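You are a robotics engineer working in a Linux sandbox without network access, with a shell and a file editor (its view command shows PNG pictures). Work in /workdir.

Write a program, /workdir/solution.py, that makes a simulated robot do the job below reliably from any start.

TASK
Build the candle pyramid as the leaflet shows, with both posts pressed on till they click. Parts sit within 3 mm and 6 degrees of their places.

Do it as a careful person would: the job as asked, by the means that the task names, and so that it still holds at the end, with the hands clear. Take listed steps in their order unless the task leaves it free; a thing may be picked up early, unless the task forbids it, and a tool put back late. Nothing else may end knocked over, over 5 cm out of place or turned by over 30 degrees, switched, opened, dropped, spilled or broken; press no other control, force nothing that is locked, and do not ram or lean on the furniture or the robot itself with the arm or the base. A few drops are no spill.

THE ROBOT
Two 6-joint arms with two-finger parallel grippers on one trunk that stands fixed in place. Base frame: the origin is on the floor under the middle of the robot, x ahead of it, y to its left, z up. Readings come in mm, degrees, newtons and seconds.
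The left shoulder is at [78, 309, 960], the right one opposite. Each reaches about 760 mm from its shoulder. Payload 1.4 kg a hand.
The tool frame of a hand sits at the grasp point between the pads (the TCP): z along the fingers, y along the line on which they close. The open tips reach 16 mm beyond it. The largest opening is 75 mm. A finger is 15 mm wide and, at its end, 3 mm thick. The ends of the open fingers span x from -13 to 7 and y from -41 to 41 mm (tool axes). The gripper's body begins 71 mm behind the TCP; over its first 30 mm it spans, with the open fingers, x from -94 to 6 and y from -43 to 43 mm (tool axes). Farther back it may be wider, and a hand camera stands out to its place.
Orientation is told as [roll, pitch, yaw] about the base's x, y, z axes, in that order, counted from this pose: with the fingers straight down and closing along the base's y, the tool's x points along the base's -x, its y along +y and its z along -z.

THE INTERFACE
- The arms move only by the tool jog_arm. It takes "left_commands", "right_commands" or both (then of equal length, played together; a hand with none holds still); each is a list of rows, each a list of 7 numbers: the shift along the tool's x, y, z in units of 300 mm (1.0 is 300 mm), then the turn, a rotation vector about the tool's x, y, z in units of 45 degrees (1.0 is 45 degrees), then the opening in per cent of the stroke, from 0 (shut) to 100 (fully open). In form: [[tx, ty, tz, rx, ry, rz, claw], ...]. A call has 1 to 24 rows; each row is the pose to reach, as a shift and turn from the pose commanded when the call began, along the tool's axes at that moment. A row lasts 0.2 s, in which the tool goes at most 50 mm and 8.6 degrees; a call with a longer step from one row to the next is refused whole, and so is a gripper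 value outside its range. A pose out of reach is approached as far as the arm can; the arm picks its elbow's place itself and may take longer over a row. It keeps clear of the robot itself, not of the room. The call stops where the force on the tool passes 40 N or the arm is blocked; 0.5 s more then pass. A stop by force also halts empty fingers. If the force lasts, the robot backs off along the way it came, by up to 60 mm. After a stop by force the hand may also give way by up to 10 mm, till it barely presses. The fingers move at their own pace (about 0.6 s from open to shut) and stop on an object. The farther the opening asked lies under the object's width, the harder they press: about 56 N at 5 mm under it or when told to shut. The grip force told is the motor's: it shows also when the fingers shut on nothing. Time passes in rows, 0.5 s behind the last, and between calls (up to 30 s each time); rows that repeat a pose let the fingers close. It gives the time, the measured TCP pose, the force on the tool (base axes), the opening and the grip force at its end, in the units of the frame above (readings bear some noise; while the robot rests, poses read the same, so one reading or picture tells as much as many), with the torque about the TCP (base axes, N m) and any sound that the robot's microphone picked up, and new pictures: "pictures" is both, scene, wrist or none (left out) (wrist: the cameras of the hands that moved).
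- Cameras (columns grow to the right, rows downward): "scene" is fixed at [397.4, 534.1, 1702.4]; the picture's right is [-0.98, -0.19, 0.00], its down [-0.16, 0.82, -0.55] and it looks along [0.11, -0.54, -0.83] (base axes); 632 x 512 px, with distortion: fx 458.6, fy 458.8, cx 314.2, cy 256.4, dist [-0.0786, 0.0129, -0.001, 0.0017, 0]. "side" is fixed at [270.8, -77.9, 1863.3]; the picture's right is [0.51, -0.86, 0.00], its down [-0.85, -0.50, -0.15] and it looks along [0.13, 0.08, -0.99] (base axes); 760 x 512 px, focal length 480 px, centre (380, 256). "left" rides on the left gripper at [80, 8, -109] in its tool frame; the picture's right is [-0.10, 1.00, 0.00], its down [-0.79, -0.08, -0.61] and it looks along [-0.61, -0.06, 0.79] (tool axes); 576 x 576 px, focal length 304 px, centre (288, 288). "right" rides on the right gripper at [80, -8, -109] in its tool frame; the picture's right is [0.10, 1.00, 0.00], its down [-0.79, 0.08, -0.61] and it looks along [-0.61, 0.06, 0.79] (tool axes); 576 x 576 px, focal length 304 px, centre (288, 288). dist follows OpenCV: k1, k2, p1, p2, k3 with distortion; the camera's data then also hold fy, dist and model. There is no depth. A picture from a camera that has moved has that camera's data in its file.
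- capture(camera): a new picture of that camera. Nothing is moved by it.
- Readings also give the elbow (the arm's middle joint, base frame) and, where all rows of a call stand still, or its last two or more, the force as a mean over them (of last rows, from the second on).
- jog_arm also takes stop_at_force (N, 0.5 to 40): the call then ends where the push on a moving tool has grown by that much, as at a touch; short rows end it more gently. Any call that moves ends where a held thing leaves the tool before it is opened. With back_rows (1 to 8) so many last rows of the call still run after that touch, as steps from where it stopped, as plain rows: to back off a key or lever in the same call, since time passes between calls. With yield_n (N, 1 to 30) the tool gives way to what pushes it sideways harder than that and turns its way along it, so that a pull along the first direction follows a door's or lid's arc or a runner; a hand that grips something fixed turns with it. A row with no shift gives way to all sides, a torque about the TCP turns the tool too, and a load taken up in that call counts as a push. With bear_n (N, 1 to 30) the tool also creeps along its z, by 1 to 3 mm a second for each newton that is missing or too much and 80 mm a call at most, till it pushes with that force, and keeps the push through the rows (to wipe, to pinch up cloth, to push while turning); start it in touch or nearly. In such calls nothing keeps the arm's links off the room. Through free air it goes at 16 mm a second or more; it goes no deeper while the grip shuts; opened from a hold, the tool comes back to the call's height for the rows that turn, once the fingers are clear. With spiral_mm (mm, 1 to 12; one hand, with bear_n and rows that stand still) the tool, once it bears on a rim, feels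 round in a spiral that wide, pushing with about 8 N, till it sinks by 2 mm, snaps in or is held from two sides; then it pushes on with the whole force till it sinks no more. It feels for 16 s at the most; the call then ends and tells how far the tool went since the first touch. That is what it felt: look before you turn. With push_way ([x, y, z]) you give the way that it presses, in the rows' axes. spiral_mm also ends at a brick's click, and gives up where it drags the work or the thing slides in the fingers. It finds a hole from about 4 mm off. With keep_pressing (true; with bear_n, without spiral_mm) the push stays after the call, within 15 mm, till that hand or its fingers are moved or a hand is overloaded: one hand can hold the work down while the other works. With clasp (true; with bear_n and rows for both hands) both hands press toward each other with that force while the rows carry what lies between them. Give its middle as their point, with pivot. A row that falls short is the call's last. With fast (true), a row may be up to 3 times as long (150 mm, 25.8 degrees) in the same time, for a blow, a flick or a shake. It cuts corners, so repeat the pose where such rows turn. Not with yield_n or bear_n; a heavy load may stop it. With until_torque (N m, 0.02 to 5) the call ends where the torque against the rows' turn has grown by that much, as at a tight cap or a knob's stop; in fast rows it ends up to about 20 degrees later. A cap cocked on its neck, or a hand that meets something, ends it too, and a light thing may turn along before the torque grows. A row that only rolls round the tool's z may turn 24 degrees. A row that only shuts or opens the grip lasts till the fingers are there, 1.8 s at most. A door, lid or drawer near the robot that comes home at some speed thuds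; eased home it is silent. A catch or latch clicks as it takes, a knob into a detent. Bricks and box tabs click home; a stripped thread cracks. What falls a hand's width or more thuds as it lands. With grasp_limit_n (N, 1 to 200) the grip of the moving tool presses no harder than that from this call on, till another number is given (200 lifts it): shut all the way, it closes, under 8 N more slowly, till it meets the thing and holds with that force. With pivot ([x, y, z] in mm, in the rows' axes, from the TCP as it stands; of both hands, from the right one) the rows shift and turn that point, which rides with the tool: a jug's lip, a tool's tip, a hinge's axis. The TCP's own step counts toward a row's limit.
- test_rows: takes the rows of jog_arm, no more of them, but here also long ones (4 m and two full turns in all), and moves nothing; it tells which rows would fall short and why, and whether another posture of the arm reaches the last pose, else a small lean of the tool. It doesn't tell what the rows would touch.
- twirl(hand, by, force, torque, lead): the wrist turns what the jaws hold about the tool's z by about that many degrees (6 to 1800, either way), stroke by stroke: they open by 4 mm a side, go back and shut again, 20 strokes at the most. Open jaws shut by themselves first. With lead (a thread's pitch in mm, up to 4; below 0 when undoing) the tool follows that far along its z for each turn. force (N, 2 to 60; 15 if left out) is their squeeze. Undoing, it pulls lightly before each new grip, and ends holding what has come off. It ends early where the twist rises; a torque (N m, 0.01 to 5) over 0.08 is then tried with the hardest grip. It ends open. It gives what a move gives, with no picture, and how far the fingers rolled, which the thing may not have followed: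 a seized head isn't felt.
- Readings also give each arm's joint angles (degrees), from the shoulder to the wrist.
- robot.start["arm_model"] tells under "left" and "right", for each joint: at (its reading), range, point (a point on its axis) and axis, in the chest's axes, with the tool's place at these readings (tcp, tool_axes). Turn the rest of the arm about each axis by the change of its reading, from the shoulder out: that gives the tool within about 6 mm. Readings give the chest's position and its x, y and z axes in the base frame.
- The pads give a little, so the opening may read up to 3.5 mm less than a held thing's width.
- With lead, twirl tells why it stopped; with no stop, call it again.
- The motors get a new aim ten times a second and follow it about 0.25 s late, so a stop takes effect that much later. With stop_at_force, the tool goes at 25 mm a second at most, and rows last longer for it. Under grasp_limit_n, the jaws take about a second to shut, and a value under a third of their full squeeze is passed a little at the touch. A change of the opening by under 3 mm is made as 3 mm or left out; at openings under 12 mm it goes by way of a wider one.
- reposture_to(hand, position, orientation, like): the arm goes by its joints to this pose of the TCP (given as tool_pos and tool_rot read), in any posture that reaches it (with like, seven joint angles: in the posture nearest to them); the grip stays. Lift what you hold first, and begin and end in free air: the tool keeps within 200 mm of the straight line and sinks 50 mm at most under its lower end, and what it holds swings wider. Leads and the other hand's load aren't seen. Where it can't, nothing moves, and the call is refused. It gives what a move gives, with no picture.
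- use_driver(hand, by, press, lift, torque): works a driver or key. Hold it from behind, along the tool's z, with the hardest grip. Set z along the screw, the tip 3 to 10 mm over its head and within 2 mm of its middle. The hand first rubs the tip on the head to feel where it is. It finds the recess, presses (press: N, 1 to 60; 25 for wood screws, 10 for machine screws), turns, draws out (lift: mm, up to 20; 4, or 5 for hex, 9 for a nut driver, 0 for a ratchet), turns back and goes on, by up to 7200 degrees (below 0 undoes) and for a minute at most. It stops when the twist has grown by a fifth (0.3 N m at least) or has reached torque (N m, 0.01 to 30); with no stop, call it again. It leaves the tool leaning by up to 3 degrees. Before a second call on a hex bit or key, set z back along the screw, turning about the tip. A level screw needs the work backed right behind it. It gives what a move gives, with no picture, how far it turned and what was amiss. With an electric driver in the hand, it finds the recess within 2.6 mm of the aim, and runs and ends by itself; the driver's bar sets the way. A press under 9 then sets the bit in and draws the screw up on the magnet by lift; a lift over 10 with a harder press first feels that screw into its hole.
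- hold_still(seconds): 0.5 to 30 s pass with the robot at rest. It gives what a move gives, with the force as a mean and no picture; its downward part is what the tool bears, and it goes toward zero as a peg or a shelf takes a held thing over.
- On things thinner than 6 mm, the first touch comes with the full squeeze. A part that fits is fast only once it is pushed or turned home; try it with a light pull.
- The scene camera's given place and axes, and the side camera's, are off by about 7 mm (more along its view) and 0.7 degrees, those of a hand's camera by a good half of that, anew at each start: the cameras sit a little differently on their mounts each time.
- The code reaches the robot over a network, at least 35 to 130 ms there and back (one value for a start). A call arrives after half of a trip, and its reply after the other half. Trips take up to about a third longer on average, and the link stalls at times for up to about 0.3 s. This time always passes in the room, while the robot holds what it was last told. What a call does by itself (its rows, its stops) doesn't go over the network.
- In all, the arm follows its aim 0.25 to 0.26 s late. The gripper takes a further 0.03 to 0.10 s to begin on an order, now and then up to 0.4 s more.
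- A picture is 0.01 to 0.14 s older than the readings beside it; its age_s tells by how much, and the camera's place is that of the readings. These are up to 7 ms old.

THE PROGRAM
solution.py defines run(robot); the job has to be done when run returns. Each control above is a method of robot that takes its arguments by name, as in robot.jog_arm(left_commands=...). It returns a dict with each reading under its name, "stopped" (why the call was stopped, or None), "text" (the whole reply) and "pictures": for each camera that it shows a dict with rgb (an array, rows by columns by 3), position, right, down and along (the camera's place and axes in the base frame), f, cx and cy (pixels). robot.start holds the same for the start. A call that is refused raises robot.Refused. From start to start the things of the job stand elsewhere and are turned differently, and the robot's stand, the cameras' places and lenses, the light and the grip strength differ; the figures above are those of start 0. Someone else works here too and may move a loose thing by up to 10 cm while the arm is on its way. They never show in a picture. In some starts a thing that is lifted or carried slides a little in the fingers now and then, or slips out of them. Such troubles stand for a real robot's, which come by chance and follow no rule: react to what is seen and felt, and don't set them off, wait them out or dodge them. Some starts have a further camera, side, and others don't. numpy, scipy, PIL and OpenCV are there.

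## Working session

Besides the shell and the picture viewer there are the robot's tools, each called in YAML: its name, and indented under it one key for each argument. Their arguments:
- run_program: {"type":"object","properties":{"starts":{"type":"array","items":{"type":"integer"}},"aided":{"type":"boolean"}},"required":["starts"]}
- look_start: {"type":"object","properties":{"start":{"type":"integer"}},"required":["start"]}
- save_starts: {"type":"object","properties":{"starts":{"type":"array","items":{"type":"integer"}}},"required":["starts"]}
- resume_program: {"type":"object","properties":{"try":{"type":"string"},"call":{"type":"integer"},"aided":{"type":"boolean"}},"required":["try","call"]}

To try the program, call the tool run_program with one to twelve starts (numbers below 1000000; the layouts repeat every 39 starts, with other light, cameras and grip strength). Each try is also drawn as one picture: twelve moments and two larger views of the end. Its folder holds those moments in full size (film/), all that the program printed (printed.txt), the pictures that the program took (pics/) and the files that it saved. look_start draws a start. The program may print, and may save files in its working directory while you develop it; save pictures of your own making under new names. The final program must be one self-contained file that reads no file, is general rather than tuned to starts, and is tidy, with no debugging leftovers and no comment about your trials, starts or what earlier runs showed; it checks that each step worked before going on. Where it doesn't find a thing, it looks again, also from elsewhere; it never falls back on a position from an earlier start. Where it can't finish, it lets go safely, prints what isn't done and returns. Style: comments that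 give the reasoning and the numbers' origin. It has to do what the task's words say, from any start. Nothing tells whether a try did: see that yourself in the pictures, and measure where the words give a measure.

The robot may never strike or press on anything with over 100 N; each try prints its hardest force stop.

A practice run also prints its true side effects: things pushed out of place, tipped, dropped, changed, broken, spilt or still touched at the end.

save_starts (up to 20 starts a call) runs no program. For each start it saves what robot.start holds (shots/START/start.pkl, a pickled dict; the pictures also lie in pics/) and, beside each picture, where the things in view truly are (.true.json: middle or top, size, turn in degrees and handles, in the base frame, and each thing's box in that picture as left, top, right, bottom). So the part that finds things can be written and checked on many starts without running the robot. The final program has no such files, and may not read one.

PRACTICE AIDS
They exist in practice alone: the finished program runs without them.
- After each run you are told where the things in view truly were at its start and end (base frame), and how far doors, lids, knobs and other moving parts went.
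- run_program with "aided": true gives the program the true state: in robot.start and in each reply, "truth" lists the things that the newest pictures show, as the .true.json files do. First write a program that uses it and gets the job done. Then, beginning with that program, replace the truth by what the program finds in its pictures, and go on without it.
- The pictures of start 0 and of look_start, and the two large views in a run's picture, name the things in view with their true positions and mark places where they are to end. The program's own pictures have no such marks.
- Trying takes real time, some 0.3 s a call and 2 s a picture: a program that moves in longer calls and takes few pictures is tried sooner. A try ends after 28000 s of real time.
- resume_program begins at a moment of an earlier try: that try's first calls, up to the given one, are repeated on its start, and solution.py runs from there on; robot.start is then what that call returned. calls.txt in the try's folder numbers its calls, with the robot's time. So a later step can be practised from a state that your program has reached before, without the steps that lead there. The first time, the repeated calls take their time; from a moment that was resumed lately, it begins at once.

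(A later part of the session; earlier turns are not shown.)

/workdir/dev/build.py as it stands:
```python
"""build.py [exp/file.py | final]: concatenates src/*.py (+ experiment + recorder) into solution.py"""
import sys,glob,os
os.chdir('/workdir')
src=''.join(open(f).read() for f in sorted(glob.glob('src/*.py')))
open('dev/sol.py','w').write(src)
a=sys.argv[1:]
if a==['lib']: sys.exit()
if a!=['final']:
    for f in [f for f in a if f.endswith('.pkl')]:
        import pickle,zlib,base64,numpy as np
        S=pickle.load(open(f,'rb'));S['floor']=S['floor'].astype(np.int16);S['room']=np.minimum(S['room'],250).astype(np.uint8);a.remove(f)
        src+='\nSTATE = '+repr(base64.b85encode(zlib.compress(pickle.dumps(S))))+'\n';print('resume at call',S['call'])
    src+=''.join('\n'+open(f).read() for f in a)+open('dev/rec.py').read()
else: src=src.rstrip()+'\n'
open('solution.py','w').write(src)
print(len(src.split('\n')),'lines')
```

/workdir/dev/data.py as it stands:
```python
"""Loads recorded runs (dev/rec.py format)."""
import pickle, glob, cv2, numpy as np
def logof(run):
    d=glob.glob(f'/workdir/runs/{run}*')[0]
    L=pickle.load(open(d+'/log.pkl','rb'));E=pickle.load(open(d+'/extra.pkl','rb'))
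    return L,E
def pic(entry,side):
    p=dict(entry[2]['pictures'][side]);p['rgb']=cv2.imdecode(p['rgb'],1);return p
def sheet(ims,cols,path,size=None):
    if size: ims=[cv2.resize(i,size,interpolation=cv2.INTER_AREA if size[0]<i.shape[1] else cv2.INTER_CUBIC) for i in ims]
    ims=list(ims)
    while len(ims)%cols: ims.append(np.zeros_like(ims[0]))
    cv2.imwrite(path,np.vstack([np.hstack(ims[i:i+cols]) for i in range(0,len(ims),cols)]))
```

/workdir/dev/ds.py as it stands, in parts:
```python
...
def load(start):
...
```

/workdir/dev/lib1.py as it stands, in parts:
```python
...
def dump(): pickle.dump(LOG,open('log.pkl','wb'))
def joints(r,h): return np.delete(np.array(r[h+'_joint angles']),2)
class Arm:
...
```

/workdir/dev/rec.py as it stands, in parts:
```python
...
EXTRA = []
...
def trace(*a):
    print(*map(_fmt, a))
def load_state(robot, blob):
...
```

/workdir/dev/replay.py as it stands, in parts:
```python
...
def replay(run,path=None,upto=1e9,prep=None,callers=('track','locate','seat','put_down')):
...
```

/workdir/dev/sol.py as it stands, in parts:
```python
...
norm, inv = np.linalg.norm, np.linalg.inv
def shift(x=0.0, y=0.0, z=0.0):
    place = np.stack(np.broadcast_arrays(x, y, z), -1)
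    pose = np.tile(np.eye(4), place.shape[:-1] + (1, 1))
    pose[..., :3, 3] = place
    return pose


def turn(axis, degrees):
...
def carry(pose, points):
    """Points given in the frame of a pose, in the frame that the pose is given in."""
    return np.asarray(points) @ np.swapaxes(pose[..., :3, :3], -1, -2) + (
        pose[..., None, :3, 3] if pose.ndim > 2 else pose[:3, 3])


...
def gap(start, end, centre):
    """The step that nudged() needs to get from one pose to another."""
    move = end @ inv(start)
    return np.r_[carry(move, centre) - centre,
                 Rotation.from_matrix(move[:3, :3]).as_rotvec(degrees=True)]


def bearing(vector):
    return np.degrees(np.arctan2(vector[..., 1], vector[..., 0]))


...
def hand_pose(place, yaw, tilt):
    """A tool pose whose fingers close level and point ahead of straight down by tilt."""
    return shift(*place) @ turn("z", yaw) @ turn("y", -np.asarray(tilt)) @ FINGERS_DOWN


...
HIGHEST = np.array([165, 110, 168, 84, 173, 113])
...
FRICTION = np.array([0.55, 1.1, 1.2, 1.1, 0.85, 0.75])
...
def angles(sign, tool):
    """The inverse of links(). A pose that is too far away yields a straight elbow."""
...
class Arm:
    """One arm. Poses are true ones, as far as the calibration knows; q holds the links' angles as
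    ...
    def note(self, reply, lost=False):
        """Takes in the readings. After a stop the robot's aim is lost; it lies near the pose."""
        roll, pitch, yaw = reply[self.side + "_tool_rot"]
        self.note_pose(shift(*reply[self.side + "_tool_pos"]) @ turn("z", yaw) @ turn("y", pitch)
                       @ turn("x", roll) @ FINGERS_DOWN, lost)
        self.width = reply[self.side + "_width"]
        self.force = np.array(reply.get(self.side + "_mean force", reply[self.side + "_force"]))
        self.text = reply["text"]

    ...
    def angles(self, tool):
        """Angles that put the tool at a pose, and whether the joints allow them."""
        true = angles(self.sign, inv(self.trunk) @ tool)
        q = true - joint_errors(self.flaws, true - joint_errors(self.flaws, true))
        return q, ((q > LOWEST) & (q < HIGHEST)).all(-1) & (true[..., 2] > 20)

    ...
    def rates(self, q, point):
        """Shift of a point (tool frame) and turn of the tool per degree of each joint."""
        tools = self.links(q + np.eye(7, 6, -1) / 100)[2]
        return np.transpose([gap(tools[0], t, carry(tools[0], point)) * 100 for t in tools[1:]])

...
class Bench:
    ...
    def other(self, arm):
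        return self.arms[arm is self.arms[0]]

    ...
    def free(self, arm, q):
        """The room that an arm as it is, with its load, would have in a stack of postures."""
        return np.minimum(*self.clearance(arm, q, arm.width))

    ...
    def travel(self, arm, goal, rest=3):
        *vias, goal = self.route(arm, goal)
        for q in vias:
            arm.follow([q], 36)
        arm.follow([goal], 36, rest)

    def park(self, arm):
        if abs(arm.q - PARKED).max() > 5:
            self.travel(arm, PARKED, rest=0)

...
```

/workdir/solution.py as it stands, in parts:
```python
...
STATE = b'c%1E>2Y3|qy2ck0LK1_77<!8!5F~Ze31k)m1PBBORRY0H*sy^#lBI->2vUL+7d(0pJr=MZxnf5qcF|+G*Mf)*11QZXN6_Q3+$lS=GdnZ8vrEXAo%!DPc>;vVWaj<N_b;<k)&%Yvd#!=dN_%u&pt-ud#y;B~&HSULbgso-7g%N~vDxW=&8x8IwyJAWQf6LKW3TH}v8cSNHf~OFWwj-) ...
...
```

```bash
cd /workdir/dev; cat > r3.py <<'E'
from replay import *
rows=[]
def prep(M):
    s0=M.Arm.send
    def send(a,aims,**o):
        s0(a,aims,**o);r=M.L[M.R.i][2];rows.append((M.R.i,a.side,len(aims),a.aim.copy(),np.array(r[a.side+'_joint angles']),M.angles(a.sign,M.shift(*r[a.side+'_tool_pos'])@M.turn('z',r[a.side+'_tool_rot'][2])@M.turn('y',r[a.side+'_tool_rot'][1])@M.turn('x',r[a.side+'_tool_rot'][0])@M.FINGERS_DOWN),np.array(r[a.side+'_force'])))
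    M.Arm.send=send
M=replay('019',prep=prep)
print(rows[0][4],rows[0][5])
for r in rows[5:36]:
    j=np.delete(r[4],2);M.trace(r[0],r[2],'aim',r[3],'lead(joints)',np.round(r[3]-j,2).tolist(),'ik-joints',np.round(r[5]-j,2).tolist()[1:4])
E
python r3.py
```

```text
[-3.500e+01 -2.190e+01  0.000e+00  1.117e+02  6.200e+01  8.990e+01
 -1.000e-01] [-3.50310874e+01 -2.18759983e+01  1.11733436e+02  6.20426135e+01
  8.98853575e+01 -2.74230573e-02]
8 1 aim [37.6 48.4 72.8 30.1 94.4 8.3] lead(joints) (0.22 1.15 -0.93 -0.99 0.80 0.62) ik-joints (-0.06 0.11 -0.14)
9 8 aim [34.3 36.2 76.7 51.3 82.4 -18.5] lead(joints) (-0.36 -1.36 0.73 0.82 -0.75 -0.90) ik-joints (-0.07 0.10 -0.11)
10 3 aim [34.3 40.6 76.7 47.5 85.3 -16.1] lead(joints) (-0.36 1.42 0.23 -1.06 0.98 0.85) ik-joints (0.02 0.06 -0.04)
11 2 aim [34.3 41.8 76.7 46.3 86.1 -15.6] lead(joints) (-0.36 1.61 0.13 -0.53 0.99 0.71) ik-joints (0.03 -0.06 0.01)
12 2 aim [34.3 43.1 76.7 45.4 86.9 -15.1] lead(joints) (-0.36 1.58 0.03 -0.49 0.79 0.71) ik-joints (-0.03 -0.02 -0.09)
13 2 aim [34.3 44.3 76.7 44.5 87.5 -14.5] lead(joints) (-0.36 1.22 0.03 -1.04 0.71 0.90) ik-joints (-0.07 0.14 -0.06)
14 7 aim [28.6 38.2 58.5 58.2 73.2 -33.9] lead(joints) (-0.38 -1.66 -0.52 0.86 -1.06 -0.49) ik-joints (-0.03 -0.01 -0.01)
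15 3 aim [28.6 42.6 58.5 54.4 76.2 -31.5] lead(joints) (-0.28 1.12 -0.42 -1.42 0.87 0.86) ik-joints (-0.07 0.26 -0.18)
16 4 aim [28.6 43.9 58.5 53.4 77.1 -31.1] lead(joints) (-0.28 1.43 -0.52 -0.76 0.96 0.70) ik-joints (-0.02 0.03 -0.01)
17 4 aim [28.6 45.4 58.5 52.7 77.9 -30.7] lead(joints) (-0.28 1.41 -0.52 -0.70 0.55 0.68) ik-joints (-0.05 0.13 -0.03)
18 4 aim [28.6 46.8 58.5 51.8 78.3 -30.2] lead(joints) (-0.28 1.55 -0.62 -0.67 0.73 0.55) ik-joints (-0.04 -0.01 0.04)
19 5 aim [41.4 49.6 60.4 60.6 84.6 -19.5] lead(joints) (0.12 1.68 -0.16 1.23 0.73 0.77) ik-joints (0.09 -0.18 0.03)
20 3 aim [41.2 51.4 60.4 56.8 86.1 -18.4] lead(joints) (0.04 1.61 -0.28 -0.75 0.88 0.77) ik-joints (-0.06 0.03 0.01)
21 1 aim [41.2 52.6 60.4 55.7 87.2 -17.9] lead(joints) (-0.06 1.31 -0.28 -0.99 0.86 0.54) ik-joints (0.05 -0.13 0.16)
22 1 aim [41.2 53.6 60.4 54.4 88.4 -17.4] lead(joints) (-0.06 1.74 -0.28 -0.80 0.81 0.53) ik-joints (-0.09 0.10 -0.10)
23 1 aim [41.2 55.1 60.4 53.3 89.7 -17.0] lead(joints) (-0.06 1.41 -0.38 -0.72 0.96 0.73) ik-joints (0.06 -0.08 0.07)
24 4 aim [40.6 34.5 79.7 48.7 81.0 -24.3] lead(joints) (-0.38 -0.74 0.30 -0.41 -1.06 -0.77) ik-joints (0.08 -0.02 0.01)
25 3 aim [41.2 38.8 79.4 46.7 84.0 -21.9] lead(joints) (-0.04 1.34 -0.25 -0.73 0.67 0.68) ik-joints (0.04 -0.06 -0.01)
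26 2 aim [41.2 40.0 79.4 45.7 84.7 -21.4] lead(joints) (-0.04 1.48 -0.25 -0.62 0.81 0.52) ik-joints (-0.01 -0.02 0.06)
27 2 aim [41.2 41.2 79.4 44.7 85.5 -20.9] lead(joints) (-0.04 1.20 -0.35 -0.81 0.94 0.77) ik-joints (0.02 -0.11 0.02)
28 2 aim [41.2 42.1 79.4 43.5 86.7 -20.2] lead(joints) (-0.04 1.51 -0.35 -0.65 0.80 0.86) ik-joints (-0.01 -0.04 0.07)
29 5 aim [36.0 28.6 74.2 54.8 77.1 -28.7] lead(joints) (-0.42 -1.19 -0.65 1.05 -0.88 -0.70) ik-joints (-0.05 0.09 -0.09)
30 3 aim [36.5 33.0 74.9 51.0 80.1 -26.3] lead(joints) (-0.05 1.09 0.03 -1.23 0.75 0.75) ik-joints (-0.06 -0.01 0.00)
31 4 aim [36.5 34.3 74.9 50.1 81.0 -25.8] lead(joints) (0.05 0.98 -0.07 -1.13 0.87 0.87) ik-joints (0.06 -0.14 0.07)
32 4 aim [36.5 35.5 74.9 49.1 81.7 -25.2] lead(joints) (0.05 1.18 -0.07 -0.90 0.75 0.66) ik-joints (-0.05 0.06 -0.06)
33 4 aim [36.5 36.8 74.9 48.2 82.6 -25.0] lead(joints) (0.05 1.44 -0.07 -0.58 0.67 0.74) ik-joints (0.01 0.03 0.00)
34 13 aim [34.5 50.8 60.7 30.4 98.6 16.6] lead(joints) (-0.32 1.56 -1.42 -1.09 0.79 0.76) ik-joints (0.04 -0.03 0.06)
35 3 aim [34.5 52.7 60.7 28.4 100.1 17.5] lead(joints) (-0.22 1.35 -1.32 -1.01 1.14 0.55) ik-joints (-0.04 0.10 -0.01)
36 1 aim [34.5 53.9 60.7 27.7 100.9 17.9] lead(joints) (-0.22 1.33 -1.02 -0.80 0.86 0.73) ik-joints (0.05 -0.01 0.06)
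37 1 aim [34.5 55.2 60.7 27.1 101.5 18.5] lead(joints) (-0.22 1.47 -0.92 -0.76 1.02 0.68) ik-joints (0.00 0.05 -0.03)
38 1 aim [34.5 56.6 60.7 26.7 102.3 19.0] lead(joints) (-0.22 1.23 -0.92 -1.01 0.89 0.73) ik-joints (0.08 -0.11 0.05)
```

```bash
cd /workdir; cat > exp/e6.py <<'E'
def run(robot):
    b=load_state(robot,STATE);rng=np.random.default_rng(1);pt=np.array([0,0,25.])
    for arm in b.arms[::-1]:
        b.park(b.other(arm));n=0
        while n<18:
            x,y,z=rng.uniform(400,580),rng.uniform(-70,20),rng.choice([825,840,900,980])
            yaw=bearing(np.array([x-60,y-300*arm.sign]))+rng.uniform(-35,35);goal=hand_pose((x,y,z),yaw,rng.uniform(0,45))
            q,ok=arm.angles(goal);d=np.array([0,1.2,0,0,0,0]);mv=[1,3,4]
            if not ok or q[2]<45 or b.free(arm,q[None])[0]<12 or b.free(arm,(q-4*d)[None])[0]<22 or not (q+4<HIGHEST).all(): continue
            mode=n%3;n+=1
            b.travel(arm,q-4*d,rest=1)
            arm.send(list(np.linspace(arm.aim,np.where(d>0,q-1.3*d+FRICTION,arm.q),5)[1:]))
            goal=shift(*rng.normal(0,1.5,2))@goal;rec=[]
            def need():
                J=arm.rates(arm.q,pt)[:3,mv];s=np.linalg.solve(J,gap(arm.tool,goal,carry(arm.tool,pt))[:3]);step=np.zeros(6);step[mv]=s
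                m=J[:,1:]@s[1:];return step,(m-J[:,0]*m[2]/J[2,0])[:2]
            F=np.array([0,0,0,.85,.85,0]);peak=None
            for k in range(4):
                step,miss=need();rec.append((step.copy(),miss,arm.aim-arm.q));step[1]=0
                if k==3: break
                rest=np.where(F>0,arm.q+step,arm.aim)
                if mode==0:
                    way=np.sign(step)*(abs(step)>.12);top=rest+way*F
                    arm.send([rest+.5*way*F,top,top,top,rest])
                else:
                    way=np.array([0,0,0,-1,1,0.]);back=(.6,1.2)[mode-1]
                    peak=rest+way*F if peak is None else peak+step
                    low=rest-way*(F+back)
                    arm.send([low,low,*np.linspace(rest+way*(F-back),peak,4),peak,peak,rest])
            step,miss=need();arm.send(list(np.linspace(arm.aim,arm.aim+step*(d>0),4)[1:]));rec.append((*need(),arm.aim-arm.q))
            EXTRA.append((arm.side,mode,q,rec))
E
python dev/build.py exp/e6.py runs/017_start0/s0.pkl; cat > dev/r2.py <<'E'
import pickle,numpy as np,sys,glob
np.set_printoptions(precision=2,suppress=True,linewidth=200)
E=sum((pickle.load(open(f,'rb')) for f in glob.glob(f'/workdir/runs/{sys.argv[1]}*/extra.pkl')),[])
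rms=lambda x:np.sqrt(np.mean(np.square(x),0))
for m in (0,1,2):
    S=[e for e in E if e[1]==m];miss=np.array([[np.linalg.norm(r[1]) for r in e[3]] for e in S]);st=np.array([[r[0] for r in e[3]] for e in S])
    print('mode',m,'miss rms',rms(miss),'max',miss.max(0),'<.6',(miss<.6).mean(0),'\n  J4',rms(st[:,:,3]),st[:,:,3].mean(0),'J5',rms(st[:,:,4]),st[:,:,4].mean(0),'\n  drift in arc',rms([np.linalg.norm(e[3][-1][1]-e[3][-2][1]) for e in S]),'J2 left',rms(st[:,-1,1]))
for e in E[:9]: print(e[1],'J4',np.array([r[0][3] for r in e[3]]),'J5',np.array([r[0][4] for r in e[3]]))
E
```

```text
resume at call 63
1480 lines
```

resume_program:
  try: "017_start0"
  call: 63
  aided: true

```text
start 0: the program ran to its end; ended at 552 s after 222 calls; force stops 0; side effects: none; picture: runs/020_start0/film.png
truly, at the start (base frame, mm): pyramid base middle [576.0, -29.0, 761.0], turned -90.0 degrees; brass candle cup middle [415.0, 330.0, 762.0], turned 87.0 degrees; pyramid candle middle [495.0, 315.0, 786.0], turned -90.0 degrees; brass candle cup middle [425.0, 255.0, 762.0], turned -90.0 degrees; pyramid candle middle [495.0, 255.0, 786.0], turned -90.0 degrees; brass candle cup middle [411.0, 6.0, 753.0], turned 128.0 degrees; pyramid candle middle [495.0, 195.0, 786.0], turned -90.0 degrees; brass candle cup middle [433.0, 91.0, 756.0], turned 3.0 degrees; pyramid candle middle [495.0, 135.0, 786.0], turned -90.0 degrees; turntable middle [452.0, -247.0, 769.0], turned -90.0 degrees; carol singer middle [558.0, -393.0, 775.0], turned 170.0 degrees; carol singer middle [392.0, -391.0, 775.0], turned -7.0 degrees; carol singer middle [448.0, -474.0, 749.0], turned 0.0 degrees; cross bar middle [565.0, -249.0, 758.0], turned -98.0 degrees; spindle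 middle [650.0, -386.0, 839.0], turned -90.0 degrees; fan wheel middle [620.0, 225.0, 768.0], turned -90.0 degrees
truly, at the end (base frame, mm): pyramid base middle [576.0, -29.0, 761.0], turned -90.0 degrees; brass candle cup middle [415.0, 330.0, 762.0], turned 87.0 degrees; pyramid candle middle [495.0, 315.0, 786.0], turned -90.0 degrees; brass candle cup middle [425.0, 255.0, 762.0], turned -90.0 degrees; pyramid candle middle [495.0, 255.0, 786.0], turned -90.0 degrees; brass candle cup middle [411.0, 6.0, 753.0], turned 128.0 degrees; pyramid candle middle [495.0, 195.0, 786.0], turned -90.0 degrees; brass candle cup middle [433.0, 91.0, 756.0], turned 3.0 degrees; pyramid candle middle [495.0, 135.0, 786.0], turned -90.0 degrees; turntable middle [452.0, -247.0, 769.0], turned -90.0 degrees; carol singer middle [558.0, -393.0, 775.0], turned 170.0 degrees; carol singer middle [392.0, -391.0, 775.0], turned -7.0 degrees; carol singer middle [448.0, -474.0, 749.0], turned 0.0 degrees; cross bar middle [565.0, -249.0, 758.0], turned -98.0 degrees; spindle middle [650.0, -386.0, 839.0], turned -90.0 degrees; fan wheel middle [620.0, 225.0, 768.0], turned -90.0 degrees
calls 223 pics 0 real 304 cpu 3
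```

```bash
cd /workdir/dev; python r2.py 020
```

```text
mode 0 miss rms [3.37 1.28 1.18 1.27 1.46] max [6.81 2.02 2.24 2.63 3.06] <.6 [0.   0.08 0.33 0.42 0.17] 
  J4 [0.6  0.25 0.17 0.09 0.14] [-0.34 -0.03 -0.03  0.01 -0.02] J5 [0.73 0.29 0.28 0.37 0.41] [-0.11 -0.04 -0.05 -0.26 -0.23] 
  drift in arc 0.8102223588721226 J2 left 0.383068553453469
mode 1 miss rms [2.38 1.75 1.39 1.28 1.16] max [3.76 3.4  2.19 2.28 1.91] <.6 [0.   0.17 0.25 0.17 0.33] 
  J4 [0.36 0.33 0.25 0.19 0.21] [-0.2  -0.07  0.14  0.04 -0.05] J5 [0.57 0.32 0.3  0.32 0.24] [-0.02 -0.1   0.05 -0.12 -0.03] 
  drift in arc 0.9667322944251724 J2 left 0.4699073616347725
mode 2 miss rms [2.87 1.77 1.69 1.18 1.25] max [4.51 3.03 2.72 1.8  1.97] <.6 [0.   0.25 0.   0.17 0.08] 
  J4 [0.59 0.31 0.34 0.24 0.23] [-0.31 -0.03  0.05 -0.01 -0.02] J5 [0.54 0.4  0.3  0.2  0.26] [-0.01 -0.1   0.02 -0.04 -0.02] 
  drift in arc 1.056223863601486 J2 left 0.5535634352287042
0 J4 [ 0.18  0.15 -0.02 -0.03 -0.1 ] J5 [ 0.19 -0.26 -0.17 -0.06  0.42]
1 J4 [-0.28  0.05  0.14  0.06  0.05] J5 [ 0.16  0.08 -0.12 -0.15  0.01]
2 J4 [ 0.18  0.44 -0.31  0.08 -0.18] J5 [-0.39 -0.04 -0.33  0.1   0.14]
0 J4 [0.05 0.05 0.05 0.08 0.03] J5 [ 0.19 -0.3  -0.17 -0.38 -0.21]
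1 J4 [ 0.09 -0.35 -0.04  0.24  0.24] J5 [ 0.97 -0.05 -0.56  0.22  0.35]
2 J4 [ 0.34 -0.05  0.02 -0.24 -0.31] J5 [ 0.25 -0.46  0.68 -0.27 -0.51]
0 J4 [-0.21  0.22 -0.24 -0.23 -0.28] J5 [-0.98  0.11 -0.02 -0.24 -0.11]
1 J4 [-0.79 -0.6   0.45  0.03 -0.  ] J5 [ 0.41 -0.   -0.17 -0.12 -0.01]
2 J4 [-0.21  0.3  -0.41  0.1   0.11] J5 [ 0.21 -0.27  0.04  0.38  0.14]
```

```bash
cd /workdir/dev; cat > r3.py <<'E'
from replay import *
rows=[]
def prep(M):
    s0=M.Arm.send
    def send(a,aims,**o):
        s0(a,aims,**o);r=M.L[M.R.i][2];rows.append((M.R.i,a.side,len(aims),a.aim.copy(),np.array(r[a.side+'_joint angles']),M.angles(a.sign,M.shift(*r[a.side+'_tool_pos'])@M.turn('z',r[a.side+'_tool_rot'][2])@M.turn('y',r[a.side+'_tool_rot'][1])@M.turn('x',r[a.side+'_tool_rot'][0])@M.FINGERS_DOWN),np.array(r[a.side+'_force'])))
    M.Arm.send=send
M=replay('020',prep=prep)
f=lambda v:' '.join('%6.2f'%x for x in v)
for r in rows[1:32]:
    j=np.delete(r[4],2);print(r[0],'%2d'%r[2],'aim',f(r[3]),'| joints',' '.join('%5.1f'%x for x in j),'| ik lead',f((r[3]-r[5])[[0,4]]))
print(M.L[10][2]['text'][:900])
E
python r3.py
```

```text
4 30 aim  37.62  43.24  72.77  30.16  93.86   8.53 | joints  37.2  41.9  73.7  31.2  93.3   8.1 | ik lead   0.38   0.51
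5  4 aim  37.05  46.70  73.48  31.38  93.29   8.08 | joints  37.2  45.2  73.8  31.0  93.3   8.1 | ik lead  -0.13   0.04
6  5 aim  37.05  46.70  73.48  31.13  93.43   8.08 | joints  37.1  45.4  73.8  31.0  93.3   8.1 | ik lead  -0.02   0.20
7  5 aim  37.05  46.70  73.48  30.98  92.95   8.08 | joints  37.0  45.8  73.8  31.1  93.0   8.1 | ik lead   0.01  -0.04
8  5 aim  37.05  46.70  73.48  31.10  92.82   8.08 | joints  37.0  45.8  73.8  31.1  92.7   8.1 | ik lead   0.07   0.18
9  3 aim  37.05  48.09  73.48  31.10  92.82   8.08 | joints  37.1  46.9  73.8  31.1  92.7   8.1 | ik lead  -0.04   0.18
10  4 aim  31.34  43.12  65.41  42.68  95.91  15.54 | joints  31.6  44.3  66.4  41.4  95.4  14.8 | ik lead  -0.27   0.45
11  4 aim  31.75  48.34  66.48  41.31  95.41  14.74 | joints  31.8  46.5  67.2  41.4  95.4  15.1 | ik lead  -0.03   0.08
12  9 aim  31.75  48.34  66.48  41.14  95.48  14.74 | joints  31.8  47.2  67.3  41.0  95.4  15.1 | ik lead  -0.03   0.10
13  9 aim  31.75  48.34  66.48  41.05  95.44  14.74 | joints  31.8  47.3  66.9  41.2  95.6  15.1 | ik lead  -0.04  -0.16
14  9 aim  31.75  48.34  66.48  41.33  95.51  14.74 | joints  31.7  47.4  66.9  41.3  95.4  15.0 | ik lead   0.04   0.18
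15  3 aim  31.75  49.55  66.48  41.33  95.51  14.74 | joints  31.8  48.2  66.9  41.3  95.4  15.0 | ik lead  -0.01   0.16
16 11 aim  36.75  44.34  50.11  53.01  82.78 -14.26 | joints  36.4  45.8  51.0  52.0  83.4 -13.7 | ik lead   0.35  -0.64
17  4 aim  36.23  49.56  51.11  51.93  83.48 -13.58 | joints  36.2  48.6  51.4  51.8  83.4 -13.7 | ik lead   0.00   0.06
18  9 aim  36.23  49.56  51.11  51.87  83.02 -13.58 | joints  36.2  48.7  51.3  51.6  83.1 -13.7 | ik lead  -0.02  -0.12
19  9 aim  36.23  49.56  51.11  52.13  83.12 -13.58 | joints  36.2  48.7  51.3  52.3  83.2 -13.7 | ik lead   0.01  -0.16
20  9 aim  36.23  49.56  51.11  52.15  82.98 -13.58 | joints  36.2  48.7  51.3  52.0  82.6 -13.7 | ik lead   0.07   0.32
21  3 aim  36.23  50.84  51.11  52.15  82.98 -13.58 | joints  36.2  48.8  51.6  51.9  82.6 -13.7 | ik lead   0.09   0.45
22  9 aim  27.50  16.02  84.77  32.62  83.88  -6.91 | joints  27.8  17.4  83.5  33.9  83.2  -7.5 | ik lead  -0.28   0.66
23  4 aim  27.93  21.24  83.48  33.91  83.17  -7.53 | joints  28.0  20.3  84.0  33.6  83.1  -7.5 | ik lead  -0.04   0.11
24  5 aim  27.93  21.24  83.48  33.64  83.24  -7.53 | joints  28.0  20.3  84.0  33.5  83.4  -7.5 | ik lead  -0.01  -0.17
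25  5 aim  27.93  21.24  83.48  33.58  83.13  -7.53 | joints  28.0  20.3  83.9  33.5  83.4  -7.4 | ik lead  -0.04  -0.23
26  5 aim  27.93  21.24  83.48  33.61  83.22  -7.53 | joints  27.9  20.3  83.9  33.5  83.3  -7.5 | ik lead   0.04  -0.06
27  3 aim  27.93  22.54  83.48  33.61  83.22  -7.53 | joints  28.0  21.3  84.0  33.5  83.3  -7.5 | ik lead  -0.01  -0.07
28  5 aim  23.71  40.34  80.07  15.78  72.48 -21.77 | joints  24.0  39.3  81.1  17.6  73.6 -21.0 | ik lead  -0.34  -1.11
29  4 aim  24.22  43.32  81.14  17.66  73.66 -20.92 | joints  24.3  41.9  81.2  16.9  73.3 -21.2 | ik lead  -0.07   0.37
30  9 aim  24.22  43.32  81.14  16.84  74.21 -20.92 | joints  24.3  42.1  81.2  17.2  74.5 -21.2 | ik lead  -0.13  -0.32
31  9 aim  24.22  43.32  81.14  16.88  74.52 -20.92 | joints  24.2  42.5  81.1  16.9  74.3 -21.2 | ik lead   0.02   0.15
32  9 aim  24.22  43.32  81.14  16.88  73.78 -20.92 | joints  24.2  42.5  81.1  16.7  73.6 -21.2 | ik lead   0.02   0.19
33  3 aim  24.22  44.55  81.14  16.88  73.78 -20.92 | joints  24.3  43.3  81.1  16.6  73.6 -21.1 | ik lead  -0.01   0.19
34  4 aim  30.37  23.83 108.04   7.54  84.92  -7.49 | joints  30.2  25.1 107.8   8.0  84.0  -8.4 | ik lead   0.16   0.93
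clock: 138.6
left_tool_pos: [256.6, 438.1, 1031.6]
left_tool_rot: [-0.1, -28.1, 35.2]
left_force: [2.4, 0.8, 3.0]
left_ft_torque: [-0.1, 0.07, -0.09]
left_width: 75.0
left_grasp_force: 0.1
left_joint angles: [-35.2, -22.1, 0.0, 112.1, 61.9, 89.9, 0.1]
left_elbow: [-5.0, 254.0, 1204.9]
right_tool_pos: [513.6, -26.3, 885.9]
right_tool_rot: [2.5, -28.3, 14.8]
right_force: [0.5, 1.1, -3.0]
right_ft_torque: [0.04, -0.08, 0.09]
right_width: 75.0
right_grasp_force: 0.1
right_joint angles: [31.6, 44.3, 0.0, 66.4, 41.4, 95.4, 14.8]
right_elbow: [233.8, -192.7, 1149.1]
right joints allow a turn about the tool's z of: [100.0, -130.0]
chest position: [0.2, -0.1, 960.0]
chest axes: [[1.0, 0.0, 0.0], [0.0, 1.0, 0.0], [0.0, 0.0, 1.0]]
```

```bash
cd /workdir/dev; cat > r4.py <<'E'
import pickle,numpy as np,glob
np.set_printoptions(precision=2,suppress=True,linewidth=200)
E=pickle.load(open('/workdir/runs/019_start0/extra.pkl','rb'))
Ld=np.array([[r[2] for r in e[4]] for e in E]);J=np.array([e[4][-1][4] for e in E]);rows=np.array([e[1] for e in E])
print('mean lead',Ld.mean((0,1)),'sd',Ld[:,2].std(0))
m=Ld.mean((0,1))*[0,1,0,1,1,1]
for name,w in(('last',(0,0,1)),('avg2',(0,.5,.5)),('ema',(.25,.25,.5)),('third',(.33,.33,.34)),('prior',(1,0,0))):
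    pred=w[0]*m+w[1]*Ld[:,0]+w[2]*Ld[:,1];pred[:,[0,2]]=Ld[:,1][:,[0,2]]
    e=np.einsum('nij,nj->ni',J,Ld[:,2]-pred)
    print(name,[('%d: lat %.2f z %.2f'%(r,np.sqrt((e[rows==r,:2]**2).sum(1).mean()),e[rows==r,2].std())) for r in(1,2,4)])
E
python r4.py
```

```text
mean lead [ 0.01  1.33 -0.12 -0.96  0.91  0.75] sd [0.3  0.31 0.5  0.41 0.16 0.16]
last ['1: lat 1.61 z 3.42', '2: lat 1.72 z 2.07', '4: lat 1.12 z 1.58']
avg2 ['1: lat 1.43 z 2.77', '2: lat 1.70 z 1.67', '4: lat 1.35 z 1.63']
ema ['1: lat 1.26 z 2.52', '2: lat 1.67 z 1.66', '4: lat 1.22 z 1.52']
third ['1: lat 1.30 z 2.38', '2: lat 1.70 z 1.61', '4: lat 1.35 z 1.62']
prior ['1: lat 1.70 z 2.59', '2: lat 2.09 z 1.97', '4: lat 1.72 z 2.26']
```

```bash
cd /workdir && ls && wc -l src/*.py && cat src/0*.py src/10_poses.py src/20_arm.py
```

```text
dev
exp
pics
runs
shots
solution.py
src
start0
v
   77 src/10_poses.py
  233 src/20_arm.py
  193 src/30_shapes.py
  148 src/40_vision.py
  158 src/50_finding.py
  275 src/60_bench.py
  130 src/70_plan.py
  176 src/80_job.py
 1390 total
from contextlib import suppress
from copy import copy
from itertools import product

import cv2
import numpy as np
from scipy.ndimage import distance_transform_edt
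from scipy.optimize import least_squares, nnls
from scipy.sparse.csgraph import dijkstra
from scipy.spatial.distance import cdist
from scipy.spatial.transform import Rotation

# --------------------------------------------------------------------------------------------
# Poses are 4 x 4 matrices in mm; angles are in degrees. Most helpers also take stacks of them.
# --------------------------------------------------------------------------------------------

norm, inv = np.linalg.norm, np.linalg.inv


def shift(x=0.0, y=0.0, z=0.0):
    place = np.stack(np.broadcast_arrays(x, y, z), -1)
    pose = np.tile(np.eye(4), place.shape[:-1] + (1, 1))
    pose[..., :3, 3] = place
    return pose


def turn(axis, degrees):
    i, j = {"x": (1, 2), "y": (2, 0), "z": (0, 1)}[axis]
    angle = np.radians(degrees)
    pose = np.tile(np.eye(4), np.shape(angle) + (1, 1))
    pose[..., i, i] = pose[..., j, j] = np.cos(angle)
    pose[..., j, i], pose[..., i, j] = np.sin(angle), -np.sin(angle)
    return pose


def carry(pose, points):
    """Points given in the frame of a pose, in the frame that the pose is given in."""
    return np.asarray(points) @ np.swapaxes(pose[..., :3, :3], -1, -2) + (
        pose[..., None, :3, 3] if pose.ndim > 2 else pose[:3, 3])


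def nudged(pose, step, centre):
    """The pose after a shift (step[:3]) and a turn (rotation vector step[3:]) about a centre."""
    move = shift(*(centre + step[:3]))
    move[:3, :3] = Rotation.from_rotvec(step[3:], degrees=True).as_matrix()
    return move @ shift(*-centre) @ pose


def gap(start, end, centre):
    """The step that nudged() needs to get from one pose to another."""
    move = end @ inv(start)
    return np.r_[carry(move, centre) - centre,
                 Rotation.from_matrix(move[:3, :3]).as_rotvec(degrees=True)]


def bearing(vector):
    return np.degrees(np.arctan2(vector[..., 1], vector[..., 0]))


def lean(pose):
    """Angle between a pose's z axis and the vertical."""
    return np.degrees(np.arccos(np.clip(pose[..., 2, 2], -1, 1)))


def circle(radius, count, height=0.0):
    angle = np.arange(count) * 2 * np.pi / count
    return np.c_[radius * np.cos(angle), radius * np.sin(angle), np.full(count, height)]


FINGERS_DOWN = turn("y", 180)


def hand_pose(place, yaw, tilt):
    """A tool pose whose fingers close level and point ahead of straight down by tilt."""
    return shift(*place) @ turn("z", yaw) @ turn("y", -np.asarray(tilt)) @ FINGERS_DOWN


# --------------------------------------------------------------------------------------------
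# The arms
# --------------------------------------------------------------------------------------------

# Link lengths and joint ranges are those of robot.start["arm_model"]; the ranges are cut by the
# few degrees that an aim has to lie ahead of a joint, and so that the elbow never locks straight.
WRIST_TO_TOOL = turn("y", 90) @ shift(44, 0, 166.3)
UPPER_ARM, FOREARM = 264.0, np.hypot(245, 60)
LOWEST = np.array([-140, -80, 30, -84, 7, -113])
HIGHEST = np.array([165, 110, 168, 84, 173, 113])
# Per joint, in degrees: how far the aim must lead before friction lets the link go, and how far
# the motor, whose angle is what is read, runs ahead of the link in the gears' play.
FRICTION = np.array([0.55, 1.1, 1.2, 1.1, 0.85, 0.75])
PLAY = np.array([0.25, 0.08, 0.04, 0.06, 0.06, 0.08])
SAG = np.array([0.7, 0.35, 0.45])  # degrees that the lifting joints give with the arm stretched out
STROKE = 75.0


class Hitch(Exception):
    """A step did not work as planned; the caller may look again and try anew."""


def links(sign, q):
    """Poses of the elbow, the wrist and the tool; sign is 1 for the left arm, -1 for the right."""
    q = np.moveaxis(np.asarray(q, float), -1, 0)
    elbow = (shift(60, 300 * sign, 960) @ turn("z", -sign * q[0]) @ shift(20) @ turn("y", q[1])
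             @ shift(z=UPPER_ARM) @ turn("y", q[2] - 90))
    wrist = elbow @ shift(245, 0, 60) @ turn("y", q[3])
    tool = wrist @ shift(74) @ turn("z", sign * (q[4] - 90)) @ turn("x", -sign * q[5])
    return elbow, wrist, tool @ WRIST_TO_TOOL


def angles(sign, tool):
    """The inverse of links(). A pose that is too far away yields a straight elbow."""
    flange = tool @ inv(WRIST_TO_TOOL)
    centre = flange[..., :3, 3] - [60, 300 * sign, 960]
    swing = bearing(centre)
    flange = turn("z", -swing) @ flange
    pitch = np.arctan2(-flange[..., 2, 0], flange[..., 0, 0])
    sweep = np.degrees(np.arcsin(np.clip(flange[..., 1, 0], -1, 1)))
    rest = turn("z", -sweep) @ turn("y", -np.degrees(pitch)) @ flange
    roll = np.degrees(np.arctan2(rest[..., 2, 1], rest[..., 1, 1]))
    out = np.hypot(centre[..., 0], centre[..., 1]) - 20 - 74 * np.cos(pitch)
    up = centre[..., 2] + 74 * np.sin(pitch)
    bend = np.arccos(np.clip(
        (out ** 2 + up ** 2 - UPPER_ARM ** 2 - FOREARM ** 2) / (2 * UPPER_ARM * FOREARM), -1, 1))
    shoulder = np.degrees(np.arctan2(out, up) - np.arctan2(FOREARM * np.sin(bend),
                                                           UPPER_ARM + FOREARM * np.cos(bend)))
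    elbow = np.degrees(bend + np.arctan2(60, 245))
    return np.stack([-sign * swing, shoulder, elbow, np.degrees(pitch) - shoulder - elbow + 90,
                     90 + sign * sweep, -sign * roll], -1)


def joint_errors(flaws, q):
    """How far the links truly stand from their readings: six zero errors, and a sag of the three
    lifting joints that grows with the reach of the weight they carry."""
    upper, fore, hand = np.moveaxis(np.radians(np.cumsum(q[..., 1:4], -1) - [0, 90, 90]), -1, 0)
    hand = np.cos(hand) * (74 + 70 * np.sin(np.radians(q[..., 4])))
    fore = 1.25 * (245 * np.cos(fore) + 60 * np.sin(fore)) + hand
    upper = 1.6 * UPPER_ARM * np.sin(upper) + fore
    errors = flaws[:6] + np.zeros_like(q)
    errors[..., 1:4] += flaws[6:9] * np.stack([upper / 800, fore / 400, hand / 150], -1)
    return errors


class Arm:
    """One arm. Poses are true ones, as far as the calibration knows; q holds the links' angles as
    the robot counts them, and aim the angles that the motors were last told."""

    def __init__(self, robot, side):
        self.robot, self.side = robot, side
        self.sign = 1 if side == "left" else -1
        self.flaws, self.trunk = np.r_[np.zeros(6), SAG], np.eye(4)
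        self.grey = np.array([0.05, -0.12])  # the table's usual hue, till it has been measured
        self.way = np.ones(6)
        self.claw, self.load, self.grip = 100.0, None, None
        self.note(robot.start, lost=True)
        self.mount = self.given_mount = (inv(links(self.sign, self.aim)[2])
                                         @ camera_pose(robot.start["pictures"][side]))

    def note(self, reply, lost=False):
        """Takes in the readings. After a stop the robot's aim is lost; it lies near the pose."""
        roll, pitch, yaw = reply[self.side + "_tool_rot"]
        self.note_pose(shift(*reply[self.side + "_tool_pos"]) @ turn("z", yaw) @ turn("y", pitch)
                       @ turn("x", roll) @ FINGERS_DOWN, lost)
        self.width = reply[self.side + "_width"]
        self.force = np.array(reply.get(self.side + "_mean force", reply[self.side + "_force"]))
        self.text = reply["text"]

    def note_pose(self, read, lost=False):
        motors = angles(self.sign, read)
        if lost:
            self.aim = motors
        self.q = motors - PLAY * np.tanh((self.aim - motors) / 0.4)

    @property
    def tool(self):
        return self.links(self.q)[2]

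    def links(self, q):
        return [self.trunk @ link for link in links(self.sign, q + joint_errors(self.flaws, q))]

    def angles(self, tool):
        """Angles that put the tool at a pose, and whether the joints allow them."""
        true = angles(self.sign, inv(self.trunk) @ tool)
        q = true - joint_errors(self.flaws, true - joint_errors(self.flaws, true))
        return q, ((q > LOWEST) & (q < HIGHEST)).all(-1) & (true[..., 2] > 20)

    def send(self, aims, **options):
        """Plays joint aims as rows, each counted from the aim at the start of its call."""
        for first in range(0, len(aims), 24):
            batch = np.array(aims[first:first + 24])
            steps = inv(links(self.sign, self.aim)[2]) @ links(self.sign, batch)[2]
            turns = Rotation.from_matrix(steps[:, :3, :3]).as_rotvec(degrees=True)
            rows = np.c_[steps[:, :3, 3] / 300, turns / 45, np.full(len(batch), self.claw)]
            reply = self.robot.jog_arm(**{self.side + "_commands": rows.tolist()}, **options)
            self.aim = batch[-1]
            trouble = reply["stopped"] or ("out of reach" in reply["text"] and "out of reach")
            self.note(reply, lost=bool(trouble))
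            if trouble:
                raise Hitch(f"the {self.side} arm stopped: {trouble}")

    def rows_between(self, start, end, pace):
        """Steps of at most pace mm; a degree counts as 5.5 mm, as in a row's limits. A long move
        starts and ends gently, so that the soft arm does not swing."""
        count = 1
        while True:
            parts = np.linspace(0, 1, count + 1)[:, None]
            path = start + (end - start) * (parts if count < 5 else np.sin(parts * np.pi / 2) ** 2)
            tools = links(self.sign, path)[2]
            steps = inv(tools[:-1]) @ tools[1:]
            longest = max(norm(steps[:, :3, 3], axis=1).max(), 5.5 * np.degrees(
                Rotation.from_matrix(steps[:, :3, :3]).magnitude()).max())
            if longest <= pace:
                return list(path[1:])
            count = max(count + 1, int(count * longest / pace))

    def follow(self, path, pace=40, rest=0):
        """Moves the links through a list of angles, good to a few mm. Each joint's aim runs ahead
        by most of its friction; a slow move first waits for the joints that have to turn back."""
        aims, last, lead = [self.aim], self.q, self.aim - self.q
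        for q in path:
            way = np.sign(q - last) * (abs(q - last) > 0.1)
            needed = 0.8 * way * FRICTION
            lead, before = np.where(way * (needed - lead) > 0, needed, lead), lead
            if pace < 20 and len(aims) == 1 and abs(lead - before).max() > 0.6:
                aims += self.rows_between(self.aim, last + lead, 40)
                aims.append(aims[-1])
            aims += self.rows_between(aims[-1], q + lead, pace)
            last = q
        self.send(aims[1:] + aims[-1:] * rest)

    def line(self, goal):
        """Angles along the straight way to a pose, about 15 mm apart."""
        start = self.tool
        step = gap(start, goal, start[:3, 3])
        count = 1 + int(max(norm(step[:3]) / 15, norm(step[3:]) / 6))
        q = self.angles(np.array([nudged(start, step * part, start[:3, 3])
                                  for part in np.arange(1, count + 1) / count]))[0]
        # The planned limits leave a reserve, of which a correction may use a part.
        if (q < LOWEST - 3).any() or (q > HIGHEST + 3).any():
            raise Hitch(f"the {self.side} arm cannot reach along a line")
        return q

    def slide(self, goal, pace=10):
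        self.follow(self.line(goal), pace)

    def relax(self):
        """Takes the strain off whatever the hand is holding."""
        self.send(self.rows_between(self.aim, self.q + np.clip(self.aim - self.q, -0.6 * FRICTION, 0.6 * FRICTION), 25))

    def rates(self, q, point):
        """Shift of a point (tool frame) and turn of the tool per degree of each joint."""
        tools = self.links(q + np.eye(7, 6, -1) / 100)[2]
        return np.transpose([gap(tools[0], t, carry(tools[0], point)) * 100 for t in tools[1:]])

    def arrive(self, goal, point, drop):
        """Goes to drop mm above a pose, with every joint pulled taut in one direction.

        A joint that turns back has to cross its friction band, whose width is known only to some
        mm at the tool, while one that goes on follows within half a mm. The directions are those of
        a motion that leaves the point (tool frame) in place; so some mix of joints going on can
        move the point any way, at the price of a slight turn of the tool. The turn that the drop
        will cause is allowed for beforehand."""
        rates = self.rates(self.angles(goal)[0], point)
        wishes = np.array([(a, 1, -1.5, 2, b, c) for a in (-0.6, 0.6) for b in (-1.5, 1.5)
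                           for c in (-1, 1)])
        idle = wishes - wishes @ np.linalg.pinv(rates[:3]) @ rates[:3]
        idle = idle[np.argmax((idle / wishes).min(1))]
        self.way = np.sign(idle)
        idle = self.way * np.maximum(abs(idle) * 0.6, 0.5 * FRICTION)
        drift = rates[3:] @ self.advance(rates, np.array([0, 0, -drop, 0, 0, 0]))
        start = nudged(goal, np.r_[0, 0, drop, -drift], carry(goal, point))
        *path, q = self.line(start)
        self.follow([*path, q - 2.2 * idle], 12, rest=2)
        self.follow([q - 0.8 * idle], rest=2)
        self.settle(start, point, 1.5, 2)

    def advance(self, rates, step):
        """The mix of joints going on that comes nearest to a step; the place counts most."""
        weights = np.array([1, 1, 0.8, 0.4, 0.4, 0.7])
        return self.way * nnls(np.r_[weights[:, None] * rates * self.way, 0.3 * np.eye(6)],
                               np.r_[weights * step, np.zeros(6)])[0]

    def settle(self, goal, point, within=1.0, tries=6, span=0):
        """After arrive(): brings a point (tool frame) to its place at a goal pose by advancing
        joints. Returns whether it got within so many mm; a turn counts as its swing at span."""
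        for left in range(tries, -1, -1):
            error = gap(self.tool, goal, carry(self.tool, point))
            if norm([*error[:2], span * np.radians(error[5])]) < within and abs(error[2]) < 1.5 * within:
                return True
            if left:
                step = self.advance(self.rates(self.q, point), error)
                self.send(self.rows_between(self.aim, self.aim + step, 4))
        return False

    def set_width(self, width):
        self.claw = float(np.clip(width / STROKE * 100, 0, 100))
        self.send([self.aim])

    def squeeze(self, newtons):
        self.claw = 0.0
        self.send([self.aim] * 2, grasp_limit_n=newtons)


def camera_pose(picture):
    """The camera's pose: x to the picture's right, y down it, z along the view."""
    pose = shift(*picture["position"])
    pose[:3, :3] = Rotation.from_matrix(
        np.transpose([picture["right"], picture["down"], picture["along"]])).as_matrix()
    return pose

cat: 'src/0*.py': No such file or directory
```

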